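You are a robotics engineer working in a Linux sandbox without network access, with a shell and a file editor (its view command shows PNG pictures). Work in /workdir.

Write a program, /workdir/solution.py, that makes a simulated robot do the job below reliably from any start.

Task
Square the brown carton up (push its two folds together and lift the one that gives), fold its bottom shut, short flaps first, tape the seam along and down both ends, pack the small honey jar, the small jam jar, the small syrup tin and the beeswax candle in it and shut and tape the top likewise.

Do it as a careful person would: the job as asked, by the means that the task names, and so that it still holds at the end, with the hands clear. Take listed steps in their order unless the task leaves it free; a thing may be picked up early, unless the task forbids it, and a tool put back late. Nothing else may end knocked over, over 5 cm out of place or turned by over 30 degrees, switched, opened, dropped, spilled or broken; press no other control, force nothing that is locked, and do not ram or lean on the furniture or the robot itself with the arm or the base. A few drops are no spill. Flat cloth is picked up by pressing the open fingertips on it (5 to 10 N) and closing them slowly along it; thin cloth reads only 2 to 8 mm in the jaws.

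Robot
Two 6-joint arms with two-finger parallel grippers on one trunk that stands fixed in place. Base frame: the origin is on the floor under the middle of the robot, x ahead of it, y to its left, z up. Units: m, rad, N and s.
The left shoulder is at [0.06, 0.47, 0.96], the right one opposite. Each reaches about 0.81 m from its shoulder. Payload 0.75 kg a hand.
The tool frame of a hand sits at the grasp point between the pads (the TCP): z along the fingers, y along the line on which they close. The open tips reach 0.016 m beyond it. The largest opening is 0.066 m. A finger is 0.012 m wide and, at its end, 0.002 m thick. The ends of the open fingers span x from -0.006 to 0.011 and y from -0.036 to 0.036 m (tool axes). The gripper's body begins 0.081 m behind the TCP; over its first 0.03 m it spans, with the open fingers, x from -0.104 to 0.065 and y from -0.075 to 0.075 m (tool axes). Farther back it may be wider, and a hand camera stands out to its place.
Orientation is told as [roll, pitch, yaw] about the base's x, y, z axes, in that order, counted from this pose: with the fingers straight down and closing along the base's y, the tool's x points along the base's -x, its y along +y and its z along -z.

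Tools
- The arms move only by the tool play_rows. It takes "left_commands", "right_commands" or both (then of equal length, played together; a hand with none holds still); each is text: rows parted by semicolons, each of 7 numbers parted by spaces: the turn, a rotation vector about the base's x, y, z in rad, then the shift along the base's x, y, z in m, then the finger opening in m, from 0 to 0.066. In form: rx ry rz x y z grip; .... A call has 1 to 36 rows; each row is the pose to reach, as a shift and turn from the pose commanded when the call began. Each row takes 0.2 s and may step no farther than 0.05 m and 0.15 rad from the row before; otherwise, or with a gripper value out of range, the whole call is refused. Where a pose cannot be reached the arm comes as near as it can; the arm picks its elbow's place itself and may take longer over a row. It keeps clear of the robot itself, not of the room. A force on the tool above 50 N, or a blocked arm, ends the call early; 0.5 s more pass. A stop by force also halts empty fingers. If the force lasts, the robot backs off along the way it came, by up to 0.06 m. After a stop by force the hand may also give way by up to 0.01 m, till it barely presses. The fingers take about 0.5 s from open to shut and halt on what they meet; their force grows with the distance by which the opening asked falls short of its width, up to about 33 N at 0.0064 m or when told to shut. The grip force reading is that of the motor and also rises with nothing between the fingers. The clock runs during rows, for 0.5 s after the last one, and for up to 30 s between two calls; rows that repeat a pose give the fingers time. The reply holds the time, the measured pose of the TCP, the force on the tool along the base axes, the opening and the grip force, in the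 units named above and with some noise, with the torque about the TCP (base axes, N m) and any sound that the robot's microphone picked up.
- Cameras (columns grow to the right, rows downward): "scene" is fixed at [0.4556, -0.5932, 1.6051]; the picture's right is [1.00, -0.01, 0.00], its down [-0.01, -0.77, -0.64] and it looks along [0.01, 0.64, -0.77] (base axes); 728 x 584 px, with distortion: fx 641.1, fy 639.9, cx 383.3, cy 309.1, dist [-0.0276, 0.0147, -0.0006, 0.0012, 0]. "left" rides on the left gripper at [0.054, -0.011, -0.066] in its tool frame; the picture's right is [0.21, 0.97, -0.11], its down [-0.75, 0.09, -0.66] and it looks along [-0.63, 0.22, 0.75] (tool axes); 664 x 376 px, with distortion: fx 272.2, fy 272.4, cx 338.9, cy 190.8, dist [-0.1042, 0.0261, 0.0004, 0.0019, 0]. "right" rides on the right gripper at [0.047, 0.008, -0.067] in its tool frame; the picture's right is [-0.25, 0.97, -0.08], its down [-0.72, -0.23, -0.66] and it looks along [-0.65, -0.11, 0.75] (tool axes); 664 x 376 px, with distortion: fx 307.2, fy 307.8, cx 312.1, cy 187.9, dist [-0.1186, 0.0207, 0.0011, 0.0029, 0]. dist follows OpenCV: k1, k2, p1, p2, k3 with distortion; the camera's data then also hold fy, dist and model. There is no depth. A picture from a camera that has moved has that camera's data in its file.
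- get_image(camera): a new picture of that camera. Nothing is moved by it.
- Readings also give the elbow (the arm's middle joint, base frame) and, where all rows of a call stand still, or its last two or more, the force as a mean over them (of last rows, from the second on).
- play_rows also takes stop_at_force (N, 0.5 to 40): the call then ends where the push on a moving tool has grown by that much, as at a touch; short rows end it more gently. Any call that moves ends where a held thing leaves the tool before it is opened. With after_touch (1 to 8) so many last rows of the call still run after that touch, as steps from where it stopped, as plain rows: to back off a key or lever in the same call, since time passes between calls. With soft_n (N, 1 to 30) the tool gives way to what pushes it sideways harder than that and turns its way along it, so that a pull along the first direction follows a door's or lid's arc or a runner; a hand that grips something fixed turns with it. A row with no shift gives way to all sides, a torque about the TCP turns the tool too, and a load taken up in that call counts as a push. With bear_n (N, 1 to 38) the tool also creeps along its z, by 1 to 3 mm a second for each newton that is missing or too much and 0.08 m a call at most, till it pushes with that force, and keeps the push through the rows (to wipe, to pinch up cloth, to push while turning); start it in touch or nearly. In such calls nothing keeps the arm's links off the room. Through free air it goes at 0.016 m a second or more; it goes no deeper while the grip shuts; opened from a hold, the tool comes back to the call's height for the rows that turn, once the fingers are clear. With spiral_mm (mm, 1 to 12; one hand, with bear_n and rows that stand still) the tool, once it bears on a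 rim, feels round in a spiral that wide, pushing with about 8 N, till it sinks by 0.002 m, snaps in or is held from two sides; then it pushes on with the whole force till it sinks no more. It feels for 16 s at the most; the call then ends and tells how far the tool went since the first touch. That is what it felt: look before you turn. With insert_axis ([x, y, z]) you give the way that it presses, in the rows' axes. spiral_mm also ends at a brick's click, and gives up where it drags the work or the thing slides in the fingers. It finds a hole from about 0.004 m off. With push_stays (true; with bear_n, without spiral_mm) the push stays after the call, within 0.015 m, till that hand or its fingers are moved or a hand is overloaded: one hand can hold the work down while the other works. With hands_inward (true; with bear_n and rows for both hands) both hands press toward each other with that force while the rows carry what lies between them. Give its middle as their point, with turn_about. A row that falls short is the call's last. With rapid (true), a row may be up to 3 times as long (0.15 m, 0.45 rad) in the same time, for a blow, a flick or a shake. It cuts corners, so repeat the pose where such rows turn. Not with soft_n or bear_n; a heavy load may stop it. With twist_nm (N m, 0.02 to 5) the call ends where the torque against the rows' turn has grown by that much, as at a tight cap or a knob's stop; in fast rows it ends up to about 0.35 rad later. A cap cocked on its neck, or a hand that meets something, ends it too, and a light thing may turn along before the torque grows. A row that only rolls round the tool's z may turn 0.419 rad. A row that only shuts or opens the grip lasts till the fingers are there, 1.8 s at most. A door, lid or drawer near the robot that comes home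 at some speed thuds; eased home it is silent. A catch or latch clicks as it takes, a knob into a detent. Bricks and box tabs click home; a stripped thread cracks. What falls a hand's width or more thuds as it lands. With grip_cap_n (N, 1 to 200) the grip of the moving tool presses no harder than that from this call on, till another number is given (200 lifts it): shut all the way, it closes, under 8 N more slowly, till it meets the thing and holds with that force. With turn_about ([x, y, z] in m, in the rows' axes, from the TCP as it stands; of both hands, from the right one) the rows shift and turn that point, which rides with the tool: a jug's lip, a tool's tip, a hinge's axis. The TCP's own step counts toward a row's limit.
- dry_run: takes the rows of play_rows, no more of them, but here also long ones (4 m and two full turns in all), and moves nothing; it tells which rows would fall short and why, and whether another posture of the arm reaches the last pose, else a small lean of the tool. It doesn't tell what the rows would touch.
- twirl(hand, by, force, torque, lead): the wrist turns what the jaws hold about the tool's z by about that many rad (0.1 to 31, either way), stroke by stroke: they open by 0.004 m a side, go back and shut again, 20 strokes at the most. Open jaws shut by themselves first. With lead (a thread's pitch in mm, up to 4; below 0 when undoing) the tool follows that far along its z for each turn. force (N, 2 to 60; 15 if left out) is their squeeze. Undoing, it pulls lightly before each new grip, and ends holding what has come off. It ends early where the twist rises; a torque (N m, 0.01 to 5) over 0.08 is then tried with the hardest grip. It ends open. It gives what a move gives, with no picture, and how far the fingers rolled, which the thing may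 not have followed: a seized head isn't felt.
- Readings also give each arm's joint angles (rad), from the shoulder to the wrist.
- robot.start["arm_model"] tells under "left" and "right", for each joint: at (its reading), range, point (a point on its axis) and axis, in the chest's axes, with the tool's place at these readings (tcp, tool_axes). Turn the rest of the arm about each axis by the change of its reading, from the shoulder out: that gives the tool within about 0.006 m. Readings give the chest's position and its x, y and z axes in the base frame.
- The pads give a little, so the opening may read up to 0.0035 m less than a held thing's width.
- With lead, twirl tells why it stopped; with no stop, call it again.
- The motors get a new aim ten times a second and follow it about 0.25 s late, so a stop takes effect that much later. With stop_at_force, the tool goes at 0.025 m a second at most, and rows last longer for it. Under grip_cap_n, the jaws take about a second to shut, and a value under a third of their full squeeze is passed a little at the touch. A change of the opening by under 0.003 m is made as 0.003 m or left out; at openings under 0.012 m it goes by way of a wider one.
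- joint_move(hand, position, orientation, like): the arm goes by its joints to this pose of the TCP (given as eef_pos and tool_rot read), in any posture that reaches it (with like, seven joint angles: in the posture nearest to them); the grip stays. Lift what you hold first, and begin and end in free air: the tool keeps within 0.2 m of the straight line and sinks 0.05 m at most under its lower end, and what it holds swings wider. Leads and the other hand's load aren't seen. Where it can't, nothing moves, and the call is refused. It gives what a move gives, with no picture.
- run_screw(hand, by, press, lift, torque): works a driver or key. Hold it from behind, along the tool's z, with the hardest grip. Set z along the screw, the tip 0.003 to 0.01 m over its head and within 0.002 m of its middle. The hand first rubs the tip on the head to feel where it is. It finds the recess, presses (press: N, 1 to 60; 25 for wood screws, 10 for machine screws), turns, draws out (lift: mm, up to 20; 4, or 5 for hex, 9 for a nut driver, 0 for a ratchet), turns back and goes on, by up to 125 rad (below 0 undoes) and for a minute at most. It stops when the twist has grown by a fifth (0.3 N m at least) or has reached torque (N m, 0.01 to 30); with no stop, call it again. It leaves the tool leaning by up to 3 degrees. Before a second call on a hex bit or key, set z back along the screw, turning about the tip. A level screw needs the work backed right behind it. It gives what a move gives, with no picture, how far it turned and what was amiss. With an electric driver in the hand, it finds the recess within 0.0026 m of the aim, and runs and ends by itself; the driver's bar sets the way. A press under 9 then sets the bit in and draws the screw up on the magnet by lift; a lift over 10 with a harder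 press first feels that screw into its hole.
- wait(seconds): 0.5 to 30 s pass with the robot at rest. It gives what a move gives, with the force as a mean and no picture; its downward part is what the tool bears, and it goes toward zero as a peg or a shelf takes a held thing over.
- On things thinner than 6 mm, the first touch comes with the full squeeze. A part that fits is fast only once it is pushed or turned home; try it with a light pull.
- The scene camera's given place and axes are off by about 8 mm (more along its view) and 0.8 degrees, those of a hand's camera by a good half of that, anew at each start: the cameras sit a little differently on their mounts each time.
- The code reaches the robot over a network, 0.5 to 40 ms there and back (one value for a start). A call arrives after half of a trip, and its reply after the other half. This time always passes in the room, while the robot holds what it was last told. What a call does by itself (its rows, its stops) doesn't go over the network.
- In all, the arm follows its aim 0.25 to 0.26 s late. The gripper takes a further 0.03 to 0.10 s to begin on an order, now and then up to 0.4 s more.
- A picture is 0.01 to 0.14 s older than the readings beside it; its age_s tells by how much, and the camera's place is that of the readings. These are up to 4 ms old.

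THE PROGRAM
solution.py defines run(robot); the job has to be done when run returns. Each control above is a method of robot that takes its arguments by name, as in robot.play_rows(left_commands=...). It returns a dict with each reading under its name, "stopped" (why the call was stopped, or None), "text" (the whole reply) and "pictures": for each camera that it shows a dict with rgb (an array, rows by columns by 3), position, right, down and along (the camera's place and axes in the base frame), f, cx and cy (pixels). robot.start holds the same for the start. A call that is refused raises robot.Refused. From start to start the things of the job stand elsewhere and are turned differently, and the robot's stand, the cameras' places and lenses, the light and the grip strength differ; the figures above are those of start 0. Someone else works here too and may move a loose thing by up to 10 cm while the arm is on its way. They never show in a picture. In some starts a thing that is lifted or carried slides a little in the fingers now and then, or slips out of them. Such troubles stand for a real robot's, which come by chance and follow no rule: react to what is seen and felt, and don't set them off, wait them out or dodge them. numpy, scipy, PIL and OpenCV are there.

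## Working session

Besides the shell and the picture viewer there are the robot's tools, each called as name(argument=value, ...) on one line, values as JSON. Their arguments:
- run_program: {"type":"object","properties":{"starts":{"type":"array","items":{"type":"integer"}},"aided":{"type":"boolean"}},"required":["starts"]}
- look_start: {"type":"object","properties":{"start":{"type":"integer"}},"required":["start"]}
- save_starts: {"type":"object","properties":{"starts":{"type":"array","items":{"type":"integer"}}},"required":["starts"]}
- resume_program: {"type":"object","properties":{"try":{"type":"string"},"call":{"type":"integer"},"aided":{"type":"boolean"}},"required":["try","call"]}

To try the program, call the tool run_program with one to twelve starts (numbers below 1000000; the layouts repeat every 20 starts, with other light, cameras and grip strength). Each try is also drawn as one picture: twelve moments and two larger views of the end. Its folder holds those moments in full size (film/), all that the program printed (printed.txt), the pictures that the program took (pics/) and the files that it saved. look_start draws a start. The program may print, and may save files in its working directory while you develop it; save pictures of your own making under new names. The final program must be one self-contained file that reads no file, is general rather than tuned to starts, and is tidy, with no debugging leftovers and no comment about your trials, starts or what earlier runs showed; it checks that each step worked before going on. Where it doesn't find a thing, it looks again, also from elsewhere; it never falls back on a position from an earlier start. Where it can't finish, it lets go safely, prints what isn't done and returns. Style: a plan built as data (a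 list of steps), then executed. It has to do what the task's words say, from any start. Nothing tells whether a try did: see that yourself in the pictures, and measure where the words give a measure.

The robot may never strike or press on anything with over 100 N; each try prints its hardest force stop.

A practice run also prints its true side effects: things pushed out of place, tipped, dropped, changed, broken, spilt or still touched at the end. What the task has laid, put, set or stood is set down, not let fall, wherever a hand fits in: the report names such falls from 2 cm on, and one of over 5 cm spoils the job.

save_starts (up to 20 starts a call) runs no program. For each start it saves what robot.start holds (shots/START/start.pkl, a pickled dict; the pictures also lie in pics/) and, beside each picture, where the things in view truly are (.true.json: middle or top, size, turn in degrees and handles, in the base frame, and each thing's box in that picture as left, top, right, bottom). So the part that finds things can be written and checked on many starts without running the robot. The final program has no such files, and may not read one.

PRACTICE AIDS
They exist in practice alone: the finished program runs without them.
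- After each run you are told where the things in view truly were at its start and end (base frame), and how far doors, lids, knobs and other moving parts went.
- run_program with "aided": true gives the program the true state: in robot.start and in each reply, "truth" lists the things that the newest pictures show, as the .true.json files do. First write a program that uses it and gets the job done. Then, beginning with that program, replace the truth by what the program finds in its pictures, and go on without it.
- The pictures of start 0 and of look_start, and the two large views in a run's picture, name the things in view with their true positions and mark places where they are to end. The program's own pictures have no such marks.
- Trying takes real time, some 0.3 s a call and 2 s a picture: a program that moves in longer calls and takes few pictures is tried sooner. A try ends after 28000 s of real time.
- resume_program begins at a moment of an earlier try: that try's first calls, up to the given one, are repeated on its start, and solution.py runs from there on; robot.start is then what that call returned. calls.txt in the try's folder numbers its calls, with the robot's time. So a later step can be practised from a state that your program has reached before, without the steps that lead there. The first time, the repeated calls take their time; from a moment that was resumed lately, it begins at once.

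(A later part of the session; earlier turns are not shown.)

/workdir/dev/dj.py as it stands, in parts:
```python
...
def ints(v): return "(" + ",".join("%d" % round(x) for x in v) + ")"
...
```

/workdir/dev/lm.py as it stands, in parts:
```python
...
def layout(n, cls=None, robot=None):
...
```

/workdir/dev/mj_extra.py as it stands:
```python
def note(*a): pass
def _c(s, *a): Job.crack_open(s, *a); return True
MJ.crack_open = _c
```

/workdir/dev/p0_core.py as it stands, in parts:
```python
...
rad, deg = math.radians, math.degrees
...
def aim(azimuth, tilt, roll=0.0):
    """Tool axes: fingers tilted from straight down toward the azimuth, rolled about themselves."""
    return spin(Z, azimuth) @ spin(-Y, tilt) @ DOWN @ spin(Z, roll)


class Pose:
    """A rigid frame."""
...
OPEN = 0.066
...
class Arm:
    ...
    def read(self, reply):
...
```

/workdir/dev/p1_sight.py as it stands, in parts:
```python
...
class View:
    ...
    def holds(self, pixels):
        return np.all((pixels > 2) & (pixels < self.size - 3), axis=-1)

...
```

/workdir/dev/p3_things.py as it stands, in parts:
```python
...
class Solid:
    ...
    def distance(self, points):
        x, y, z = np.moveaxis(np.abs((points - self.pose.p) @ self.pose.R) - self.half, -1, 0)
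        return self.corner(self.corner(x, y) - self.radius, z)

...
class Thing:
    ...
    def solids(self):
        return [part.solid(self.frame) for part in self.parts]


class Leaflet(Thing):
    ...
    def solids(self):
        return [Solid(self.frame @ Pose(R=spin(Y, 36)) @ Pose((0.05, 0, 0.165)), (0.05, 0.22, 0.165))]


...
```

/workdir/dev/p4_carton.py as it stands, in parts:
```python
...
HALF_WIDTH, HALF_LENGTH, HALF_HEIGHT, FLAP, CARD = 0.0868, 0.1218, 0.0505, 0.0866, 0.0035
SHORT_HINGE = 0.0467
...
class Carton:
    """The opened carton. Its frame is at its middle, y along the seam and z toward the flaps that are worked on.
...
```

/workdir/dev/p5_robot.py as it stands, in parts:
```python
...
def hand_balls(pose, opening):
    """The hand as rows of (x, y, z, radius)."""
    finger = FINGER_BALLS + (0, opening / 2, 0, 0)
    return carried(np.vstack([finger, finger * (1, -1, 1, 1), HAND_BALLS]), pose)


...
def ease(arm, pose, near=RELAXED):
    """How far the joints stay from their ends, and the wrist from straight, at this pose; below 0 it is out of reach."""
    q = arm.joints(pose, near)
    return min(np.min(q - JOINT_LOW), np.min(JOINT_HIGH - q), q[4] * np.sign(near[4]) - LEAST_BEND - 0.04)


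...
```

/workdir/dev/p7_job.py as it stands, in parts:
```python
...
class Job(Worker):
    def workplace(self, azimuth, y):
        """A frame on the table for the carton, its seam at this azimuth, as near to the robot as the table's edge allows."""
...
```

run_program(starts=[4,5,8], aided=true)

```text
start 4: the program ran to its end; ended at 67 s after 58 calls; force stops 0; side effects: none; picture: runs/060_start4/film.png
truly, at the start (base frame, m): brown carton middle [0.47, 0.139, 0.745], turned -92.0 degrees; small honey jar middle [0.519, -0.234, 0.778], turned -9.0 degrees; brown carton inside top [0.426, 0.141, 0.832], turned -92.0 degrees; small jam jar middle [0.287, 0.295, 0.775], turned -81.0 degrees; small syrup tin middle [0.471, 0.38, 0.779], turned 126.0 degrees; beeswax candle middle [0.35, -0.257, 0.773], turned 48.0 degrees; brown carton back bottom flap middle [0.37, -0.027, 0.755], turned to 0.0 degrees (shut 90.0, open 0.0); brown carton back wall middle [0.464, -0.031, 0.755], turned to 178.0 degrees (shut 90.0, open 0.0); brown carton left bottom flap middle [0.382, 0.178, 0.752], turned to 0.0 degrees (shut 90.0, open 0.0); brown carton left wall middle [0.472, 0.174, 0.752], turned to 2.0 degrees (shut 90.0, open 0.0); brown carton front bottom flap middle [0.376, 0.143, 0.745], turned to 0.0 degrees (shut 90.0, open 0.0); brown carton back top flap middle [0.557, -0.034, 0.755], turned to 0.0 degrees (shut 90.0, open 0.0); brown carton left top flap middle [0.561, 0.171, 0.752], turned to 0.0 degrees (shut 90.0, open 0.0); brown carton front top flap middle [0.564, 0.135, 0.745], turned to 0.0 degrees (shut 90.0, open 0.0); red tape gun middle [0.482, -0.413, 0.773], turned 15.0 degrees
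truly, at the end (base frame, m): brown carton middle [0.47, 0.139, 0.745], turned -92.0 degrees; small honey jar middle [0.519, -0.234, 0.778], turned -9.0 degrees; small jam jar middle [0.287, 0.295, 0.775], turned -81.0 degrees; small syrup tin middle [0.471, 0.38, 0.779], turned 126.0 degrees; beeswax candle middle [0.35, -0.257, 0.773], turned 48.0 degrees; red tape gun middle [0.482, -0.413, 0.773], turned 15.0 degrees; brown carton left bottom flap middle [0.382, 0.178, 0.752], turned to 0.0 degrees (shut 90.0, open 0.0); brown carton front bottom flap middle [0.376, 0.143, 0.745], turned to 0.0 degrees (shut 90.0, open 0.0); brown carton left wall middle [0.472, 0.174, 0.752], turned to 2.0 degrees (shut 90.0, open 0.0)
truly, parts that move: brown carton back bottom flap turns from 90 (shut) to 0 (open) degrees: 0 at the start, 0 to 0 on the way, 0 at the end; brown carton back wall turns from 90 (shut) to 0 (open) degrees: 178 at the start, 178 to 178 on the way, 178 at the end; brown carton left bottom flap turns from 90 (shut) to 0 (open) degrees: 0 at the start, 0 to 0 on the way, 0 at the end; brown carton left wall turns from 90 (shut) to 0 (open) degrees: 2 at the start, 2 to 2 on the way, 2 at the end; brown carton front bottom flap turns from 90 (shut) to 0 (open) degrees: 0 at the start, 0 to 0 on the way, 0 at the end; brown carton back top flap turns from 90 (shut) to 0 (open) degrees: 0 at the start, 0 to 0 on the way, 0 at the end; brown carton left top flap turns from 90 (shut) to 0 (open) degrees: 0 at the start, 0 to 0 on the way, 0 at the end; brown carton front top flap turns from 90 (shut) to 0 (open) degrees: 0 at the start, 0 to 0 on the way, 0 at the end
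TROUBLE square_up the hands do not reach both folds [1310]

start 5: the program ran to its end; ended at 200 s after 127 calls; force stops 0; side effects: none; picture: runs/060_start5/film.png
truly, at the start (base frame, m): brown carton middle [0.454, -0.031, 0.742], turned -104.0 degrees; small honey jar middle [0.495, -0.432, 0.774], turned 9.0 degrees; brown carton inside top [0.411, -0.02, 0.829], turned -104.0 degrees; small jam jar middle [0.394, 0.175, 0.771], turned 138.0 degrees; small syrup tin middle [0.572, 0.195, 0.776], turned -62.0 degrees; beeswax candle middle [0.269, -0.387, 0.77], turned 114.0 degrees; brown carton left bottom flap middle [0.375, 0.025, 0.749], turned to 0.0 degrees (shut 90.0, open 0.0); brown carton front bottom flap middle [0.363, -0.008, 0.742], turned to 0.0 degrees (shut 90.0, open 0.0); brown carton left wall middle [0.463, 0.003, 0.749], turned to 2.0 degrees (shut 90.0, open 0.0); brown carton back bottom flap middle [0.321, -0.173, 0.752], turned to 0.0 degrees (shut 90.0, open 0.0); brown carton back wall middle [0.412, -0.196, 0.752], turned to 178.0 degrees (shut 90.0, open 0.0); brown carton left top flap middle [0.55, -0.019, 0.749], turned to 0.0 degrees (shut 90.0, open 0.0); brown carton front top flap middle [0.545, -0.054, 0.742], turned to 0.0 degrees (shut 90.0, open 0.0); brown carton back top flap middle [0.503, -0.219, 0.752], turned to 0.0 degrees (shut 90.0, open 0.0)
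truly, at the end (base frame, m): brown carton middle [0.328, -0.128, 0.877], turned -2.0 degrees; small honey jar middle [0.495, -0.432, 0.774], turned 9.0 degrees; small jam jar middle [0.368, 0.254, 0.771], turned 138.0 degrees; small syrup tin middle [0.456, 0.373, 0.776], turned -61.0 degrees; beeswax candle middle [0.269, -0.387, 0.77], turned 114.0 degrees; brown carton front bottom flap middle [0.328, -0.129, 0.97], turned to -0.8 degrees (shut 90.0, open 0.0); brown carton back bottom flap middle [0.435, 0.008, 0.97], turned to -1.4 degrees (shut 90.0, open 0.0); brown carton left bottom flap middle [0.261, -0.056, 0.966], turned to 1.4 degrees (shut 90.0, open 0.0); brown carton back wall middle [0.435, 0.007, 0.877], turned to 127.2 degrees (shut 90.0, open 0.0); brown carton left wall middle [0.26, -0.055, 0.877], turned to 52.8 degrees (shut 90.0, open 0.0); brown carton right bottom flap middle [0.502, -0.066, 0.966], turned to 1.3 degrees (shut 90.0, open 0.0); brown carton front top flap middle [0.328, -0.128, 0.783], turned to -0.2 degrees (shut 90.0, open 0.0); brown carton right wall middle [0.503, -0.066, 0.877], turned to 52.8 degrees (shut 90.0, open 0.0); brown carton left top flap middle [0.26, -0.055, 0.787], turned to -0.0 degrees (shut 90.0, open 0.0); brown carton back top flap middle [0.435, 0.007, 0.783], turned to -0.0 degrees (shut 90.0, open 0.0); brown carton right top flap middle [0.503, -0.067, 0.787], turned to -1.2 degrees (shut 90.0, open 0.0)
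truly, parts that move: brown carton left bottom flap turns from 90 (shut) to 0 (open) degrees: 0 at the start, 0 to 2.7 on the way, 1.4 at the end; brown carton front bottom flap turns from 90 (shut) to 0 (open) degrees: 0 at the start, -0.8 to 0 on the way, -0.8 at the end; brown carton left wall turns from 90 (shut) to 0 (open) degrees: 2 at the start, 2 to 98.5 on the way, 52.8 at the end; brown carton back bottom flap turns from 90 (shut) to 0 (open) degrees: 0 at the start, -1.4 to 0 on the way, -1.4 at the end; brown carton back wall turns from 90 (shut) to 0 (open) degrees: 178 at the start, 81.5 to 178 on the way, 127.2 at the end; brown carton left top flap turns from 90 (shut) to 0 (open) degrees: 0 at the start, -9.1 to 0 on the way, -0 at the end; brown carton front top flap turns from 90 (shut) to 0 (open) degrees: 0 at the start, -3.4 to 11.7 on the way, -0.2 at the end; brown carton back top flap turns from 90 (shut) to 0 (open) degrees: 0 at the start, -0.3 to 0.8 on the way, -0 at the end

start 8: the program ran to its end; ended at 182 s after 116 calls; force stops 0; side effects: none; picture: runs/060_start8/film.png
truly, at the start (base frame, m): brown carton middle [0.453, 0.035, 0.733], turned -101.0 degrees; small honey jar middle [0.37, -0.324, 0.765], turned -25.0 degrees; brown carton inside top [0.41, 0.044, 0.82], turned -101.0 degrees; small jam jar middle [0.614, 0.293, 0.762], turned -13.0 degrees; small syrup tin middle [0.603, 0.22, 0.767], turned 33.0 degrees; beeswax candle middle [0.602, -0.31, 0.76], turned -23.0 degrees; brown carton back bottom flap middle [0.329, -0.114, 0.743], turned to 0.0 degrees (shut 90.0, open 0.0); brown carton back wall middle [0.422, -0.131, 0.743], turned to 178.0 degrees (shut 90.0, open 0.0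); brown carton left bottom flap middle [0.372, 0.087, 0.74], turned to 0.0 degrees (shut 90.0, open 0.0); brown carton front bottom flap middle [0.361, 0.053, 0.733], turned to 0.0 degrees (shut 90.0, open 0.0); brown carton back top flap middle [0.514, -0.149, 0.743], turned to 0.0 degrees (shut 90.0, open 0.0); brown carton left wall middle [0.46, 0.07, 0.74], turned to 2.0 degrees (shut 90.0, open 0.0); brown carton left top flap middle [0.548, 0.053, 0.74], turned to 0.0 degrees (shut 90.0, open 0.0); brown carton front top flap middle [0.546, 0.018, 0.733], turned to 0.0 degrees (shut 90.0, open 0.0); red tape gun middle [0.451, -0.45, 0.76], turned 31.0 degrees
truly, at the end (base frame, m): brown carton middle [0.335, -0.138, 0.868], turned -5.0 degrees; brown carton inside top [0.342, -0.052, 0.912], turned -5.0 degrees; small jam jar middle [0.614, 0.293, 0.762], turned -13.0 degrees; small syrup tin middle [0.603, 0.22, 0.767], turned 33.0 degrees; beeswax candle middle [0.602, -0.31, 0.76], turned -23.0 degrees; brown carton front bottom flap middle [0.335, -0.139, 0.962], turned to -1.1 degrees (shut 90.0, open 0.0); brown carton left bottom flap middle [0.272, -0.063, 0.958], turned to 1.4 degrees (shut 90.0, open 0.0); brown carton back bottom flap middle [0.45, -0.009, 0.962], turned to -0.2 degrees (shut 90.0, open 0.0); brown carton left wall middle [0.271, -0.062, 0.868], turned to 52.1 degrees (shut 90.0, open 0.0); brown carton back wall middle [0.45, -0.009, 0.868], turned to 127.9 degrees (shut 90.0, open 0.0); brown carton right bottom flap middle [0.513, -0.084, 0.958], turned to 1.3 degrees (shut 90.0, open 0.0); brown carton front top flap middle [0.335, -0.137, 0.774], turned to 1.2 degrees (shut 90.0, open 0.0); brown carton right wall middle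 [0.513, -0.085, 0.868], turned to 52.1 degrees (shut 90.0, open 0.0); brown carton left top flap middle [0.271, -0.062, 0.778], turned to -1.3 degrees (shut 90.0, open 0.0); brown carton back top flap middle [0.45, -0.009, 0.774], turned to 0.1 degrees (shut 90.0, open 0.0); brown carton right top flap middle [0.513, -0.085, 0.778], turned to 0.1 degrees (shut 90.0, open 0.0)
truly, parts that move: brown carton back bottom flap turns from 90 (shut) to 0 (open) degrees: 0 at the start, -0.2 to 0 on the way, -0.2 at the end; brown carton back wall turns from 90 (shut) to 0 (open) degrees: 178 at the start, 81.2 to 178 on the way, 127.9 at the end; brown carton left bottom flap turns from 90 (shut) to 0 (open) degrees: 0 at the start, 0 to 4.7 on the way, 1.4 at the end; brown carton front bottom flap turns from 90 (shut) to 0 (open) degrees: 0 at the start, -3.7 to 0 on the way, -1.1 at the end; brown carton back top flap turns from 90 (shut) to 0 (open) degrees: 0 at the start, -4.6 to 0.4 on the way, 0.1 at the end; brown carton left wall turns from 90 (shut) to 0 (open) degrees: 2 at the start, 2 to 98.8 on the way, 52.1 at the end; brown carton left top flap turns from 90 (shut) to 0 (open) degrees: 0 at the start, -2.5 to 0 on the way, -1.3 at the end; brown carton front top flap turns from 90 (shut) to 0 (open) degrees: 0 at the start, -3.8 to 1.3 on the way, 1.2 at the end
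```

```bash
cd /workdir && dev/nt 60 parked | grep -v -E "^(give way|go round|MARK|raise)"
```

```text
== 060_start4
== 060_start5
down L(-1,128,1) e(-1,1,-2) F(14,-3,-6) R(2,-267,28) e(0,-1,-2) F(-3,-1,-4) lw=2
touch L(-1,121,3) e(0,1,-1) F(-6,2,2) R(1,-261,30) e(1,-1,0) F(-5,-4,4) lw=2
touch L(1,121,5) e(3,6,-1) F(-11,7,3) R(1,-261,30) e(1,-3,-1) F(-7,-7,2) lw=2
touch L(2,123,4) e(16,39,-10) F(-9,25,4) R(1,-258,32) e(5,-16,-6) F(-5,-27,4) lw=2
crack L(3,120,8) e(14,39,-12) F(-3,24,-5) R(3,-247,92) e(8,-17,-4) F(-2,-24,0) lw=25
lift L(1,123,3) e(3,14,-9) F(13,3,-7) R(0,-187,163) e(3,-3,2) F(0,-5,-3) lw=55
radius 0.17287538581901063
erect L(1,127,1) e(1,2,0) F(-1,1,8) R(6,-76,192) e(6,-1,14) F(-5,-11,10) lw=98
overbend L(0,272,107) e(0,2,-1) F(-11,-2,6) R(0,-100,227) e(0,0,-4) F(8,9,0) lw=68
right L(0,141,96) e(0,1,-2) F(-10,2,7) R(1,-116,98) e(1,-1,-2) F(-3,-5,5) lw=72
clamp L(6,139,97) e(6,14,-1) F(-8,12,5) R(6,-107,98) e(6,-6,-2) F(-5,-15,6) lw=86
turned L(9,114,135) e(-1,1,1) F(-6,5,4) R(10,-115,136) e(0,-2,2) F(-5,-4,4) lw=66
free lw=66
guess (20,-8,0) yaw-24 sh0/-23 fl(0,0,0,0)/(0,0,0,0) dz-1
s60 L(1,76,76) e(1,1,-1) F(-3,10,-2) R(0,-78,77) e(0,-2,0) F(1,-2,4) lb=2 lw=36 rb=2
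s90 L(0,67,50) e(0,0,0) F(-1,10,-1) R(0,-69,49) e(0,-2,0) F(-2,-3,4) lw=30
s120 L(2,66,47) e(2,-7,26) F(1,1,21) R(5,-65,48) e(5,8,26) F(6,0,28) ft=-3 lb=2 lw=28 rb=2
turn L(0,66,47) e(0,-7,25) F(1,10,13) R(2,-55,46) e(2,18,24) F(-17,8,15) ft=12 lt=-9 lw=24 rb=2
s150 L(3,79,46) e(3,-12,46) F(1,-12,20) R(-1,-91,1) e(-1,1,0) F(-8,1,5) lb=3 lt=-9 lw=39
rel lw=37
guess (-10,-31,0) yaw-49 sh0/-36 fl(0,85,0,85)/(-1,1,-1,1) dz-1
== 060_start8
down L(0,127,2) e(1,0,-1) F(-4,1,4) R(1,-266,29) e(0,0,-1) F(-1,-1,-6) lw=2
touch L(0,122,2) e(1,2,-1) F(-10,5,5) R(1,-262,29) e(1,-2,0) F(-4,-5,6) lw=2
touch L(0,122,2) e(3,6,-2) F(-11,7,4) R(0,-261,29) e(1,-4,-1) F(-8,-9,4) lw=2
touch L(0,124,2) e(15,34,-7) F(-11,26,5) R(5,-259,32) e(10,-19,-6) F(-5,-29,4) lw=3
crack L(2,121,7) e(13,33,-8) F(4,23,-7) R(4,-248,90) e(11,-20,-5) F(-3,-26,2) lw=24
lift L(0,125,2) e(2,13,-7) F(7,4,-6) R(0,-188,161) e(4,-3,2) F(-6,-11,3) lw=55
radius 0.1734042802010328
erect L(0,126,1) e(0,1,0) F(0,2,7) R(8,-78,191) e(8,-3,13) F(-5,-14,10) lw=98
overbend L(1,270,107) e(1,0,-1) F(-5,-3,4) R(1,-99,227) e(1,1,-4) F(7,10,-1) lw=67
right L(-1,141,94) e(-1,1,-4) F(-6,1,5) R(2,-117,96) e(2,-2,-4) F(-5,-7,5) lw=72
clamp L(6,139,95) e(6,14,-3) F(-10,13,6) R(9,-109,96) e(9,-8,-4) F(-5,-19,7) lw=85
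turned L(11,115,133) e(1,2,-1) F(-9,5,4) R(10,-114,136) e(0,-1,2) F(-7,-5,3) lw=66
free lw=66
guess (25,-11,0) yaw-25 sh0/-24 fl(0,0,0,0)/(0,0,0,0) dz-1
s60 L(1,77,77) e(1,1,1) F(-2,11,-2) R(0,-79,77) e(0,-3,0) F(-2,-2,3) lw=36 rb=2
s90 L(1,68,50) e(1,1,0) F(-1,11,2) R(0,-69,49) e(0,-2,-1) F(0,-2,7) lw=30
s120 L(3,65,49) e(3,-8,28) F(2,3,22) R(5,-65,48) e(5,8,26) F(5,0,28) ft=-4 lw=28
turn L(-4,65,49) e(-4,-8,27) F(0,16,14) R(0,-74,20) e(0,-1,-2) F(-16,3,-1) kt=-5 fb=-4 ft=-4 lb=5 lw=19
s150 L(-3,80,44) e(-3,-12,44) F(1,-9,22) R(0,-92,-3) e(0,-1,-3) F(3,0,4) fb=-3 ft=-4 lb=4 lt=-2 lw=23
rel lw=36
guess (9,-35,0) yaw-46 sh0/-37 fl(0,85,0,85)/(0,1,-1,1) dz-1
```

```bash
cd /workdir/dev
cat > t2.py <<'E'
exec(open("lm.py").read())
j=layout(7); L,R=j.arms; W=j.workplace(128,-0.07); C=Carton(np.r_[W.p,rad(38)]); F=C.frame
for base in (0,180):
  for tilt in (40,50,60):
    for fw in (0.03,0.04):
      out=[]
      for psi,d in ((15,0.042),(45,0.045),(75,0.05)):
        s=1 if base==0 else -1
        P=Pose((0.085-d,0.1218-fw,SHORT_HINGE+0.003),aim(-90,tilt,base+psi))@Pose(Y*s*OPEN/2)
        o=P@(Y*s*OPEN/2); beta=max(0,deg(math.atan2(0.0885-o[0]+0.002,o[2]-HALF_HEIGHT))); C.flaps[:]=np.radians([beta,90,45*(psi>70),90])
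        B=hand_balls(F@P,OPEN); S=C.solids(); g=np.array([[s_.distance(b[:3])-b[3] for s_ in S] for b in B]); g[[0,4]]=1; g[(slice(0,4) if s>0 else slice(4,8)),4]=1
        k=np.unravel_index(g[8:].argmin(),g[8:].shape)
        out.append("b%2.0f h%2.0f fing%3.0f hand%3.0f%s ease%.2f"%(beta,(o[2]-HALF_HEIGHT)*1000,g[:8].min()*1000,g[8:].min()*1000,ints(k),ease(L,F@P)))
      print(base,tilt,fw," | ".join(out))
E
python3 t2.py
```

```text
0 40 0.03 b 0 h10 fing  9 hand  8(2,4) ease0.24 | b 7 h29 fing  8 hand -1(2,4) ease0.28 | b44 h40 fing  1 hand 18(1,4) ease0.30
0 40 0.04 b 0 h10 fing  9 hand -1(2,4) ease0.25 | b 7 h29 fing  8 hand -3(2,4) ease0.30 | b44 h40 fing -4 hand 10(1,4) ease0.32
0 50 0.03 b 0 h12 fing  6 hand 22(2,4) ease-0.05 | b 6 h35 fing  5 hand  6(2,4) ease-0.01 | b39 h48 fing  4 hand 24(2,4) ease0.01
0 50 0.04 b 0 h12 fing  6 hand 13(2,4) ease-0.04 | b 6 h35 fing  5 hand -2(2,4) ease0.00 | b39 h48 fing  4 hand 16(1,4) ease0.03
0 60 0.03 b 0 h14 fing  2 hand 34(2,4) ease-0.09 | b 6 h40 fing  1 hand 21(2,4) ease-0.09 | b35 h54 fing  0 hand 24(2,4) ease-0.11
0 60 0.04 b 0 h14 fing  2 hand 25(2,4) ease-0.11 | b 6 h40 fing  1 hand 11(2,4) ease-0.11 | b35 h54 fing  0 hand 17(2,4) ease-0.12
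180 40 0.03 b 0 h10 fing  9 hand  8(6,4) ease0.22 | b 7 h29 fing  8 hand -1(1,4) ease0.27 | b44 h40 fing  1 hand 18(2,4) ease0.30
180 40 0.04 b 0 h10 fing  9 hand -1(1,4) ease0.24 | b 7 h29 fing  8 hand -3(1,4) ease0.28 | b44 h40 fing -4 hand 10(2,4) ease0.32
180 50 0.03 b 0 h12 fing  6 hand  7(6,4) ease-0.07 | b 6 h35 fing  5 hand  6(1,4) ease-0.02 | b39 h48 fing  4 hand 18(6,6) ease0.01
180 50 0.04 b 0 h12 fing  6 hand  6(6,4) ease-0.05 | b 6 h35 fing  5 hand -2(1,4) ease-0.01 | b39 h48 fing  4 hand 16(2,4) ease0.02
180 60 0.03 b 0 h14 fing  2 hand 12(6,4) ease-0.02 | b 6 h40 fing  1 hand 21(1,4) ease-0.08 | b35 h54 fing  0 hand 21(6,6) ease-0.11
180 60 0.04 b 0 h14 fing  2 hand  7(6,4) ease-0.04 | b 6 h40 fing  1 hand 11(1,4) ease-0.09 | b35 h54 fing  0 hand 15(6,6) ease-0.12
```

```bash
cd /workdir/dev && wc -l p*.py dj.py mj.py mj_extra.py gun.py && cat p0_core.py p1_sight.py
```

```text
  292 p0_core.py
   73 p1_sight.py
  152 p2_flat.py
  296 p3_things.py
   58 p4_carton.py
   87 p5_robot.py
  269 p6_work.py
  133 p7_job.py
   14 plot.py
  103 dj.py
   37 mj.py
    3 mj_extra.py
   28 gun.py
 1545 total
import heapq
import itertools
import math

import cv2
import numpy as np
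from scipy.optimize import least_squares
from scipy.spatial.transform import Rotation

X, Y, Z = np.eye(3)
DOWN = np.diag([-1.0, 1.0, -1.0])
HANDS = ("left", "right")
rad, deg = math.radians, math.degrees


class Trouble(Exception):
    """A step did not do what it should."""


# ---------------------------------------------------------------- geometry

def vec(*values):
    return np.array(values, float)


def norm(v):
    return float(np.linalg.norm(v))


def unit(v):
    return np.asarray(v, float) / norm(v)


def wrap(angle):
    return (angle + np.pi) % (2 * np.pi) - np.pi


def rotv(v):
    return cv2.Rodrigues(np.asarray(v, float))[0]


def logr(turn):
    return Rotation.from_matrix(turn).as_rotvec()


def spin(axis, degrees):
    return rotv(axis * rad(degrees))


def heading(v):
    return deg(math.atan2(v[1], v[0]))


def aim(azimuth, tilt, roll=0.0):
    """Tool axes: fingers tilted from straight down toward the azimuth, rolled about themselves."""
    return spin(Z, azimuth) @ spin(-Y, tilt) @ DOWN @ spin(Z, roll)


class Pose:
    """A rigid frame."""

    def __init__(self, p=(0, 0, 0), R=np.eye(3)):
        self.p, self.R = np.array(p, float), R

    def __matmul__(self, other):
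        if isinstance(other, Pose):
            return Pose(self.p + self.R @ other.p, self.R @ other.R)
        return self.p + np.asarray(other, float) @ self.R.T

    def __add__(self, shift):
        return Pose(self.p + shift, self.R)

    def inv(self):
        return Pose(-self.p @ self.R, self.R.T)

    def blend(self, other, share):
        return Pose(self.p + share * (other.p - self.p), rotv(share * logr(other.R @ self.R.T)) @ self.R)


# ---------------------------------------------------------------- arms

UPPER_ARM, FOREARM, WRIST_TO_TCP, CRANK = 0.30585, 0.3, 0.1998, 0.19595
JOINT_LOW = vec(-3.0, -1.75, 0.33, -3.0, -1.80, -3.02)
JOINT_HIGH = vec(3.0, 1.20, 3.05, 3.0, 2.17, 3.02)
JOINT_PACE = vec(0.07, 0.07, 0.08, 0.11, 0.11, 0.13)
JOINT_SWEEP = vec(0.6, 0.6, 0.45, 0.2, 0.22, 0.12)
RELAXED = vec(0, 0, 1.6, 0, 1.2, 0)
JOINT_SAG = vec(0, 0.041, 0.025, 0.08, 0.03, 0)
JOINT_DRAG = vec(0.003, 0.007, 0.009, 0.0027, 0.0045, 0.0036)
JOINT_DRAG_BY_LEVER = vec(0, 0.023, 0, 0, 0, 0)
JOINT_STIFFNESS = vec(200, 265, 227, 30, 60, 20)
LEAST_BEND = 0.16
OPEN = 0.066
TIP = Pose((0.0025, 0, 0.016))


class Arm:
    """One arm. Its poses are those of the point between the fingertips, as they truly lie."""

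    def __init__(self, name, start):
        self.name = name
        self.side = 1 if name == "left" else -1
        self.shoulder = vec(0.06, 0.47 * self.side, 0.96)
        self.errors = np.zeros(12)
        self.load = (0.0, np.zeros(3))
        self.bulk = np.zeros((0, 4))
        self.read(start)
        self.hold_here()
        self.grip = min(self.width, OPEN) if start[name + "_gripper_force"] < 4 else 0.0

    def read(self, reply):
        name = self.name
        self.reading = Pose(reply[name + "_eef_pos"],
                            Rotation.from_euler("xyz", reply[name + "_tool_rot"]).as_matrix() @ DOWN)
        near = np.array(reply[name + "_joint angles"])[[0, 1, 3, 4, 5, 6]]
        near[[0, 3, 5]] *= -self.side
        self.q = self.solve(self.reading, near) if abs(near[4]) > 0.3 and near[2] > 0.6 else near
        self.force = np.array(reply[name + "_contact_force"])
        self.width = reply[name + "_grip_width"]

    def hold_here(self):
        self.sent, self.q_sent, self.lead = self.reading, self.q, np.zeros(6)

    def levers(self, q, point):
        """The arm of a weight at this point of the tool about each joint."""
        height = (self.chain(q) @ point)[2]
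        return np.array([height - (self.chain(q + d) @ point)[2] for d in np.eye(6) * 1e-5]) / 1e-5

    def command(self, q):
        """Takes q as the next aim; returns the pose to ask for, ahead of the joints' friction and sag."""
        self.lead = np.clip(self.lead + (q - self.q_sent) / 0.0015, -1, 1)
        self.q_sent = q
        own = self.levers(q, vec(0, 0, -0.11))
        sag = JOINT_SAG * own + self.load[0] * self.levers(q, self.load[1]) / JOINT_STIFFNESS
        return self.chain(q - sag + self.lead * (JOINT_DRAG + JOINT_DRAG_BY_LEVER * np.abs(own)))

    def chain(self, q):
        """The TCP as the motors would read it at these joint angles."""
        waist = rotv(Z * q[0])
        forearm = waist @ rotv(Y * (q[1] + q[2]))
        R = forearm @ rotv(Z * q[3]) @ rotv(Y * q[4]) @ rotv(Z * q[5])
        upper = waist @ vec(math.sin(q[1] + CRANK), 0, math.cos(q[1] + CRANK))
        return Pose(self.shoulder + upper * UPPER_ARM + forearm[:, 2] * FOREARM + R[:, 2] * WRIST_TO_TCP, R)

    def solve(self, tcp, near):
        wrist = tcp.p - tcp.R[:, 2] * WRIST_TO_TCP - self.shoulder
        d = min(max(norm(wrist), 0.05), UPPER_ARM + FOREARM - 1e-5)
        waist = math.atan2(wrist[1], wrist[0])
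        lift = (math.atan2(norm(wrist[:2]), wrist[2]) - CRANK
                - math.acos((UPPER_ARM ** 2 + d * d - FOREARM ** 2) / (2 * UPPER_ARM * d)))
        elbow = CRANK + math.acos((d * d - UPPER_ARM ** 2 - FOREARM ** 2) / (2 * UPPER_ARM * FOREARM))
        M = (rotv(Z * waist) @ rotv(Y * (lift + elbow))).T @ tcp.R
        twist, bend = math.atan2(M[1, 2], M[0, 2]), math.acos(min(1.0, max(-1.0, M[2, 2])))
        roll = math.atan2(M[2, 1], -M[2, 0])
        if near[4] < 0:
            twist, bend, roll = wrap(twist + np.pi), -bend, wrap(roll + np.pi)
        return vec(waist, lift, elbow, twist, bend, roll)

    def place(self, q, errors=None):
        """The true fingertip pose at these joint readings."""
        e = self.errors if errors is None else errors
        return self.chain(q + e[:6]) @ Pose(R=rotv(e[6:9])) @ TIP + e[9:12]

    def joints(self, pose, near=RELAXED):
        e = self.errors
        return self.solve((pose + -e[9:12]) @ TIP.inv() @ Pose(R=rotv(-e[6:9])), near) - e[:6]

    def pressing(self, pose, force, point=(0, 0, 0)):
        """The aim that makes the soft joints push with this force where the tool's point is stopped at the pose."""
        q = self.joints(pose, self.q_sent)
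        torque = np.array([(self.place(q + d) @ point - self.place(q) @ point) @ force for d in np.eye(6) * 1e-5]) / 1e-5
        return self.place(q + torque / JOINT_STIFFNESS)

    def reaches(self, pose, near=RELAXED, margin=0.0):
        q = self.joints(pose, near)
        return bool(np.all(q > JOINT_LOW + margin) and np.all(q < JOINT_HIGH - margin))

    @property
    def pose(self):
        return self.place(self.q)

    @property
    def goal(self):
        return self.place(self.q_sent)


class Body:
    """Both arms, moved through lists of waypoints: poses, openings, or (pose, opening) pairs."""

    def __init__(self, robot):
        self.robot = robot
        self.left, self.right = (Arm(name, robot.start) for name in HANDS)
        self.arms = (self.left, self.right)
        self.reply = robot.start

    def move(self, paths, step=0.03, turn=0.12, by_joints=False, **options):
        """Plays the paths in step with each other; tells whether they ran to their end."""
        rows = {arm: [] for arm in paths}
        now = {arm: (arm.goal, arm.q_sent, arm.grip) for arm in paths}
        for i in range(max(map(len, paths.values()))):
            ends = {}
            for arm, path in paths.items():
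                point = path[min(i, len(path) - 1)]
                if not isinstance(point, tuple):
                    point = (point, now[arm][2]) if isinstance(point, Pose) else (now[arm][0], point)
                ends[arm] = point
            count = max(math.ceil(max(norm(end.p - now[arm][0].p) / step,
                                      norm(logr(end.R @ now[arm][0].R.T)) / turn, 1) - 1e-3)
                        for arm, (end, _) in ends.items())
            for _ in range(8):
                legs = {arm: self.leg(arm, *now[arm][:2], ends[arm][0], count, by_joints) for arm in paths}
                haste = max(self.haste(arm, [now[arm][1]] + leg) for arm, leg in legs.items())
                if haste <= 1:
                    break
                count = math.ceil(count * min(haste, 1.6))
            else:
                raise Trouble("a path passes a posture that the wrist cannot follow")
            for arm, leg in legs.items():
                rows[arm] += [(q, ends[arm][1]) for q in leg]
                now[arm] = (ends[arm][0], leg[-1], ends[arm][1])
        return self.play(rows, **options)

    @staticmethod
    def leg(arm, start, q, end, count, by_joints):
        leg = []
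        last = arm.joints(end, q) if by_joints else None
        for i in range(1, count + 1):
            if by_joints:
                leg.append(q + (last - q) * i / count)
            else:
                leg.append(arm.joints(start.blend(end, i / count), leg[-1] if leg else q))
            if (np.any(leg[-1] < np.minimum(JOINT_LOW, q - 1e-3)) or np.any(leg[-1] > np.maximum(JOINT_HIGH, q + 1e-3))
                    or abs(leg[-1][4]) < min(LEAST_BEND, abs(q[4]) - 1e-3)):
                raise Trouble(f"the {arm.name} arm does not reach {end.p.round(3)} (joints {leg[-1].round(2)})")
        return leg

    @staticmethod
    def haste(arm, leg):
        """The largest step of a leg, as a share of what one row may take."""
        poses = [arm.chain(q) for q in leg]
        return max([np.abs(np.diff(leg, axis=0) / (2 * JOINT_PACE)).max()]
                   + [max(norm(b.p - a.p) / 0.047, norm(logr(b.R @ a.R.T)) / 0.143) for a, b in zip(poses, poses[1:])])

    def play(self, rows, **options):
        arms = list(rows)
        table = [[(arm.sent, arm.grip) for arm in arms]]
        for row in zip(*rows.values()):
            last, new = table[-1], [(arm.command(q), grip) for arm, (q, grip) in zip(arms, row)]
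            parts = max(math.ceil(max(norm(b.p - a.p) / 0.049, norm(logr(b.R @ a.R.T)) / 0.147, 1))
                        for (a, _), (b, _) in zip(last, new))
            table += [[(a.blend(b, (i + 1) / parts), grip) for (a, _), (b, grip) in zip(last, new)] for i in range(parts)]
        for first in range(1, len(table), 36):
            commands = {}
            for arm, path in zip(arms, zip(*table[first:first + 36])):
                commands[arm.name + "_commands"] = "; ".join(
                    " ".join(f"{n:.5f}" for n in (*logr(pose.R @ arm.sent.R.T), *(pose.p - arm.sent.p), grip))
                    for pose, grip in path)
                arm.sent, arm.grip = path[-1]
            self.take(self.robot.play_rows(**commands, **options))
            if self.reply["stopped"]:
                return False
        return True

    def swing(self, arm, pose, near=RELAXED):
        """Goes by the joints, also into another posture of the wrist."""
        q = arm.joints(pose, near)
        arm.sent = arm.command(q)
        like = np.insert(q * vec(-arm.side, 1, 1, -arm.side, 1, -arm.side), 2, 0)
        self.take(self.robot.joint_move(hand=arm.name, position=arm.sent.p.tolist(), like=like.tolist(),
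                                        orientation=Rotation.from_matrix(arm.sent.R @ DOWN).as_euler("xyz").tolist()))

    def take(self, reply):
        self.reply = reply
        for arm in self.arms:
            arm.read(reply)
            if reply["stopped"]:
                arm.hold_here()

    def settle(self, targets, tolerance=0.002, tries=3):
        """Trims the commands till the soft arms truly stand at their targets."""
        for _ in range(tries):
            paths = {}
            for arm, target in targets.items():
                shift, turn = target.p - arm.pose.p, logr(target.R @ arm.pose.R.T)
                if norm(shift) > 0.04:
                    raise Trouble(f"the {arm.name} hand is held up")
                if norm(shift) > tolerance or norm(turn) > 12 * tolerance:
                    paths[arm] = [Pose(arm.goal.p + 0.9 * shift, rotv(0.8 * turn) @ arm.goal.R)]
            if not paths:
                return
            self.move(paths)



# ---------------------------------------------------------------- cameras

CARD_TONE = vec(0.19, 0.31, 0.15)


class Camera:
    """A camera, and what is learnt about it: how it truly sits and in what tone it shows the card."""

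    def __init__(self, name, arm=None):
        self.name, self.arm = name, arm
        self.errors = np.zeros(6)
        self.cast = np.zeros(3)


class View:
    """One picture, and where it was taken from."""

    def __init__(self, camera, picture):
        self.camera = camera
        u, _, v = np.linalg.svd(np.column_stack([picture["right"], picture["down"], picture["along"]]))
        self.mount = Pose(picture["position"], u @ v)
        if camera.arm:
            self.mount, self.q = camera.arm.reading.inv() @ self.mount, camera.arm.q
        self.focus = vec(picture["f"], picture.get("fy", picture["f"]))
        self.centre = vec(picture["cx"], picture["cy"])
        self.lens = np.array(picture.get("dist", np.zeros(5)), float)
        self.rgb = np.asarray(picture["rgb"])
        self.smooth = cv2.GaussianBlur(self.rgb.astype(np.float32), (0, 0), 0.8)
        self.size = vec(*self.rgb.shape[1::-1])
        self.free = None

    @property
    def pose(self):
        arm, errors = self.camera.arm, self.camera.errors
        holder = arm.place(self.q) @ TIP.inv() if arm else Pose()
        return holder @ self.mount @ Pose(errors[:3], rotv(errors[3:]))

    def project(self, points, pose=None):
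        """Pixels of the points; far outside the picture for those beside or behind the camera."""
        local = (pose or self.pose).inv() @ points
        ahead = local[..., 2] > 0.4 * np.linalg.norm(local, axis=-1)
        x, y = np.moveaxis(local[..., :2] / np.where(ahead, local[..., 2], 1.0)[..., None], -1, 0)
        k1, k2, p1, p2, k3 = self.lens
        r = x * x + y * y
        swell = 1 + r * (k1 + r * (k2 + r * k3))
        bent = np.stack([x * swell + 2 * p1 * x * y + p2 * (r + 2 * x * x),
                         y * swell + 2 * p2 * x * y + p1 * (r + 2 * y * y)], -1)
        return np.where(ahead[..., None], bent * self.focus + self.centre, -1e4)

    def holds(self, pixels):
        return np.all((pixels > 2) & (pixels < self.size - 3), axis=-1)

    def shows(self, pixels):
        """Whether the pixels lie in the picture and off the robot, which is the grey that reaches in from its border."""
        if self.free is None:
            tones = self.tones(lattice(*map(np.arange, self.size)))
            grey = (greyness(tones) & (tones[..., 2] < 0.15)).astype(np.uint8)
            _, patches = cv2.connectedComponents(np.pad(cv2.morphologyEx(grey, cv2.MORPH_OPEN, np.ones((5, 5))), 1, constant_values=1))
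            self.free = cv2.dilate((patches == patches[0, 0]).astype(np.uint8), np.ones((7, 7)))[1:-1, 1:-1] == 0
        return self.free[tuple(np.moveaxis(np.clip(pixels + 0.5, 0, self.size - 1).astype(int), -1, 0))]

    def colours(self, pixels):
        flat = pixels.reshape(-1, 2).astype(np.float32)
        rows = np.resize(flat, (len(flat) // 256 + 1, 256, 2))
        colours = cv2.remap(self.smooth, rows, None, cv2.INTER_LINEAR, borderMode=cv2.BORDER_REPLICATE)
        return colours.reshape(-1, 3)[:len(flat)].reshape(*pixels.shape[:-1], 3)

    def tones(self, pixels):
        """Logs of red over green, of green over blue and of the brightness, without the camera's cast."""
        red, green, blue = np.moveaxis(np.log(self.colours(pixels) + 4), -1, 0)
        return np.stack([red - green, green - blue, green - math.log(128)], -1) - self.camera.cast
```

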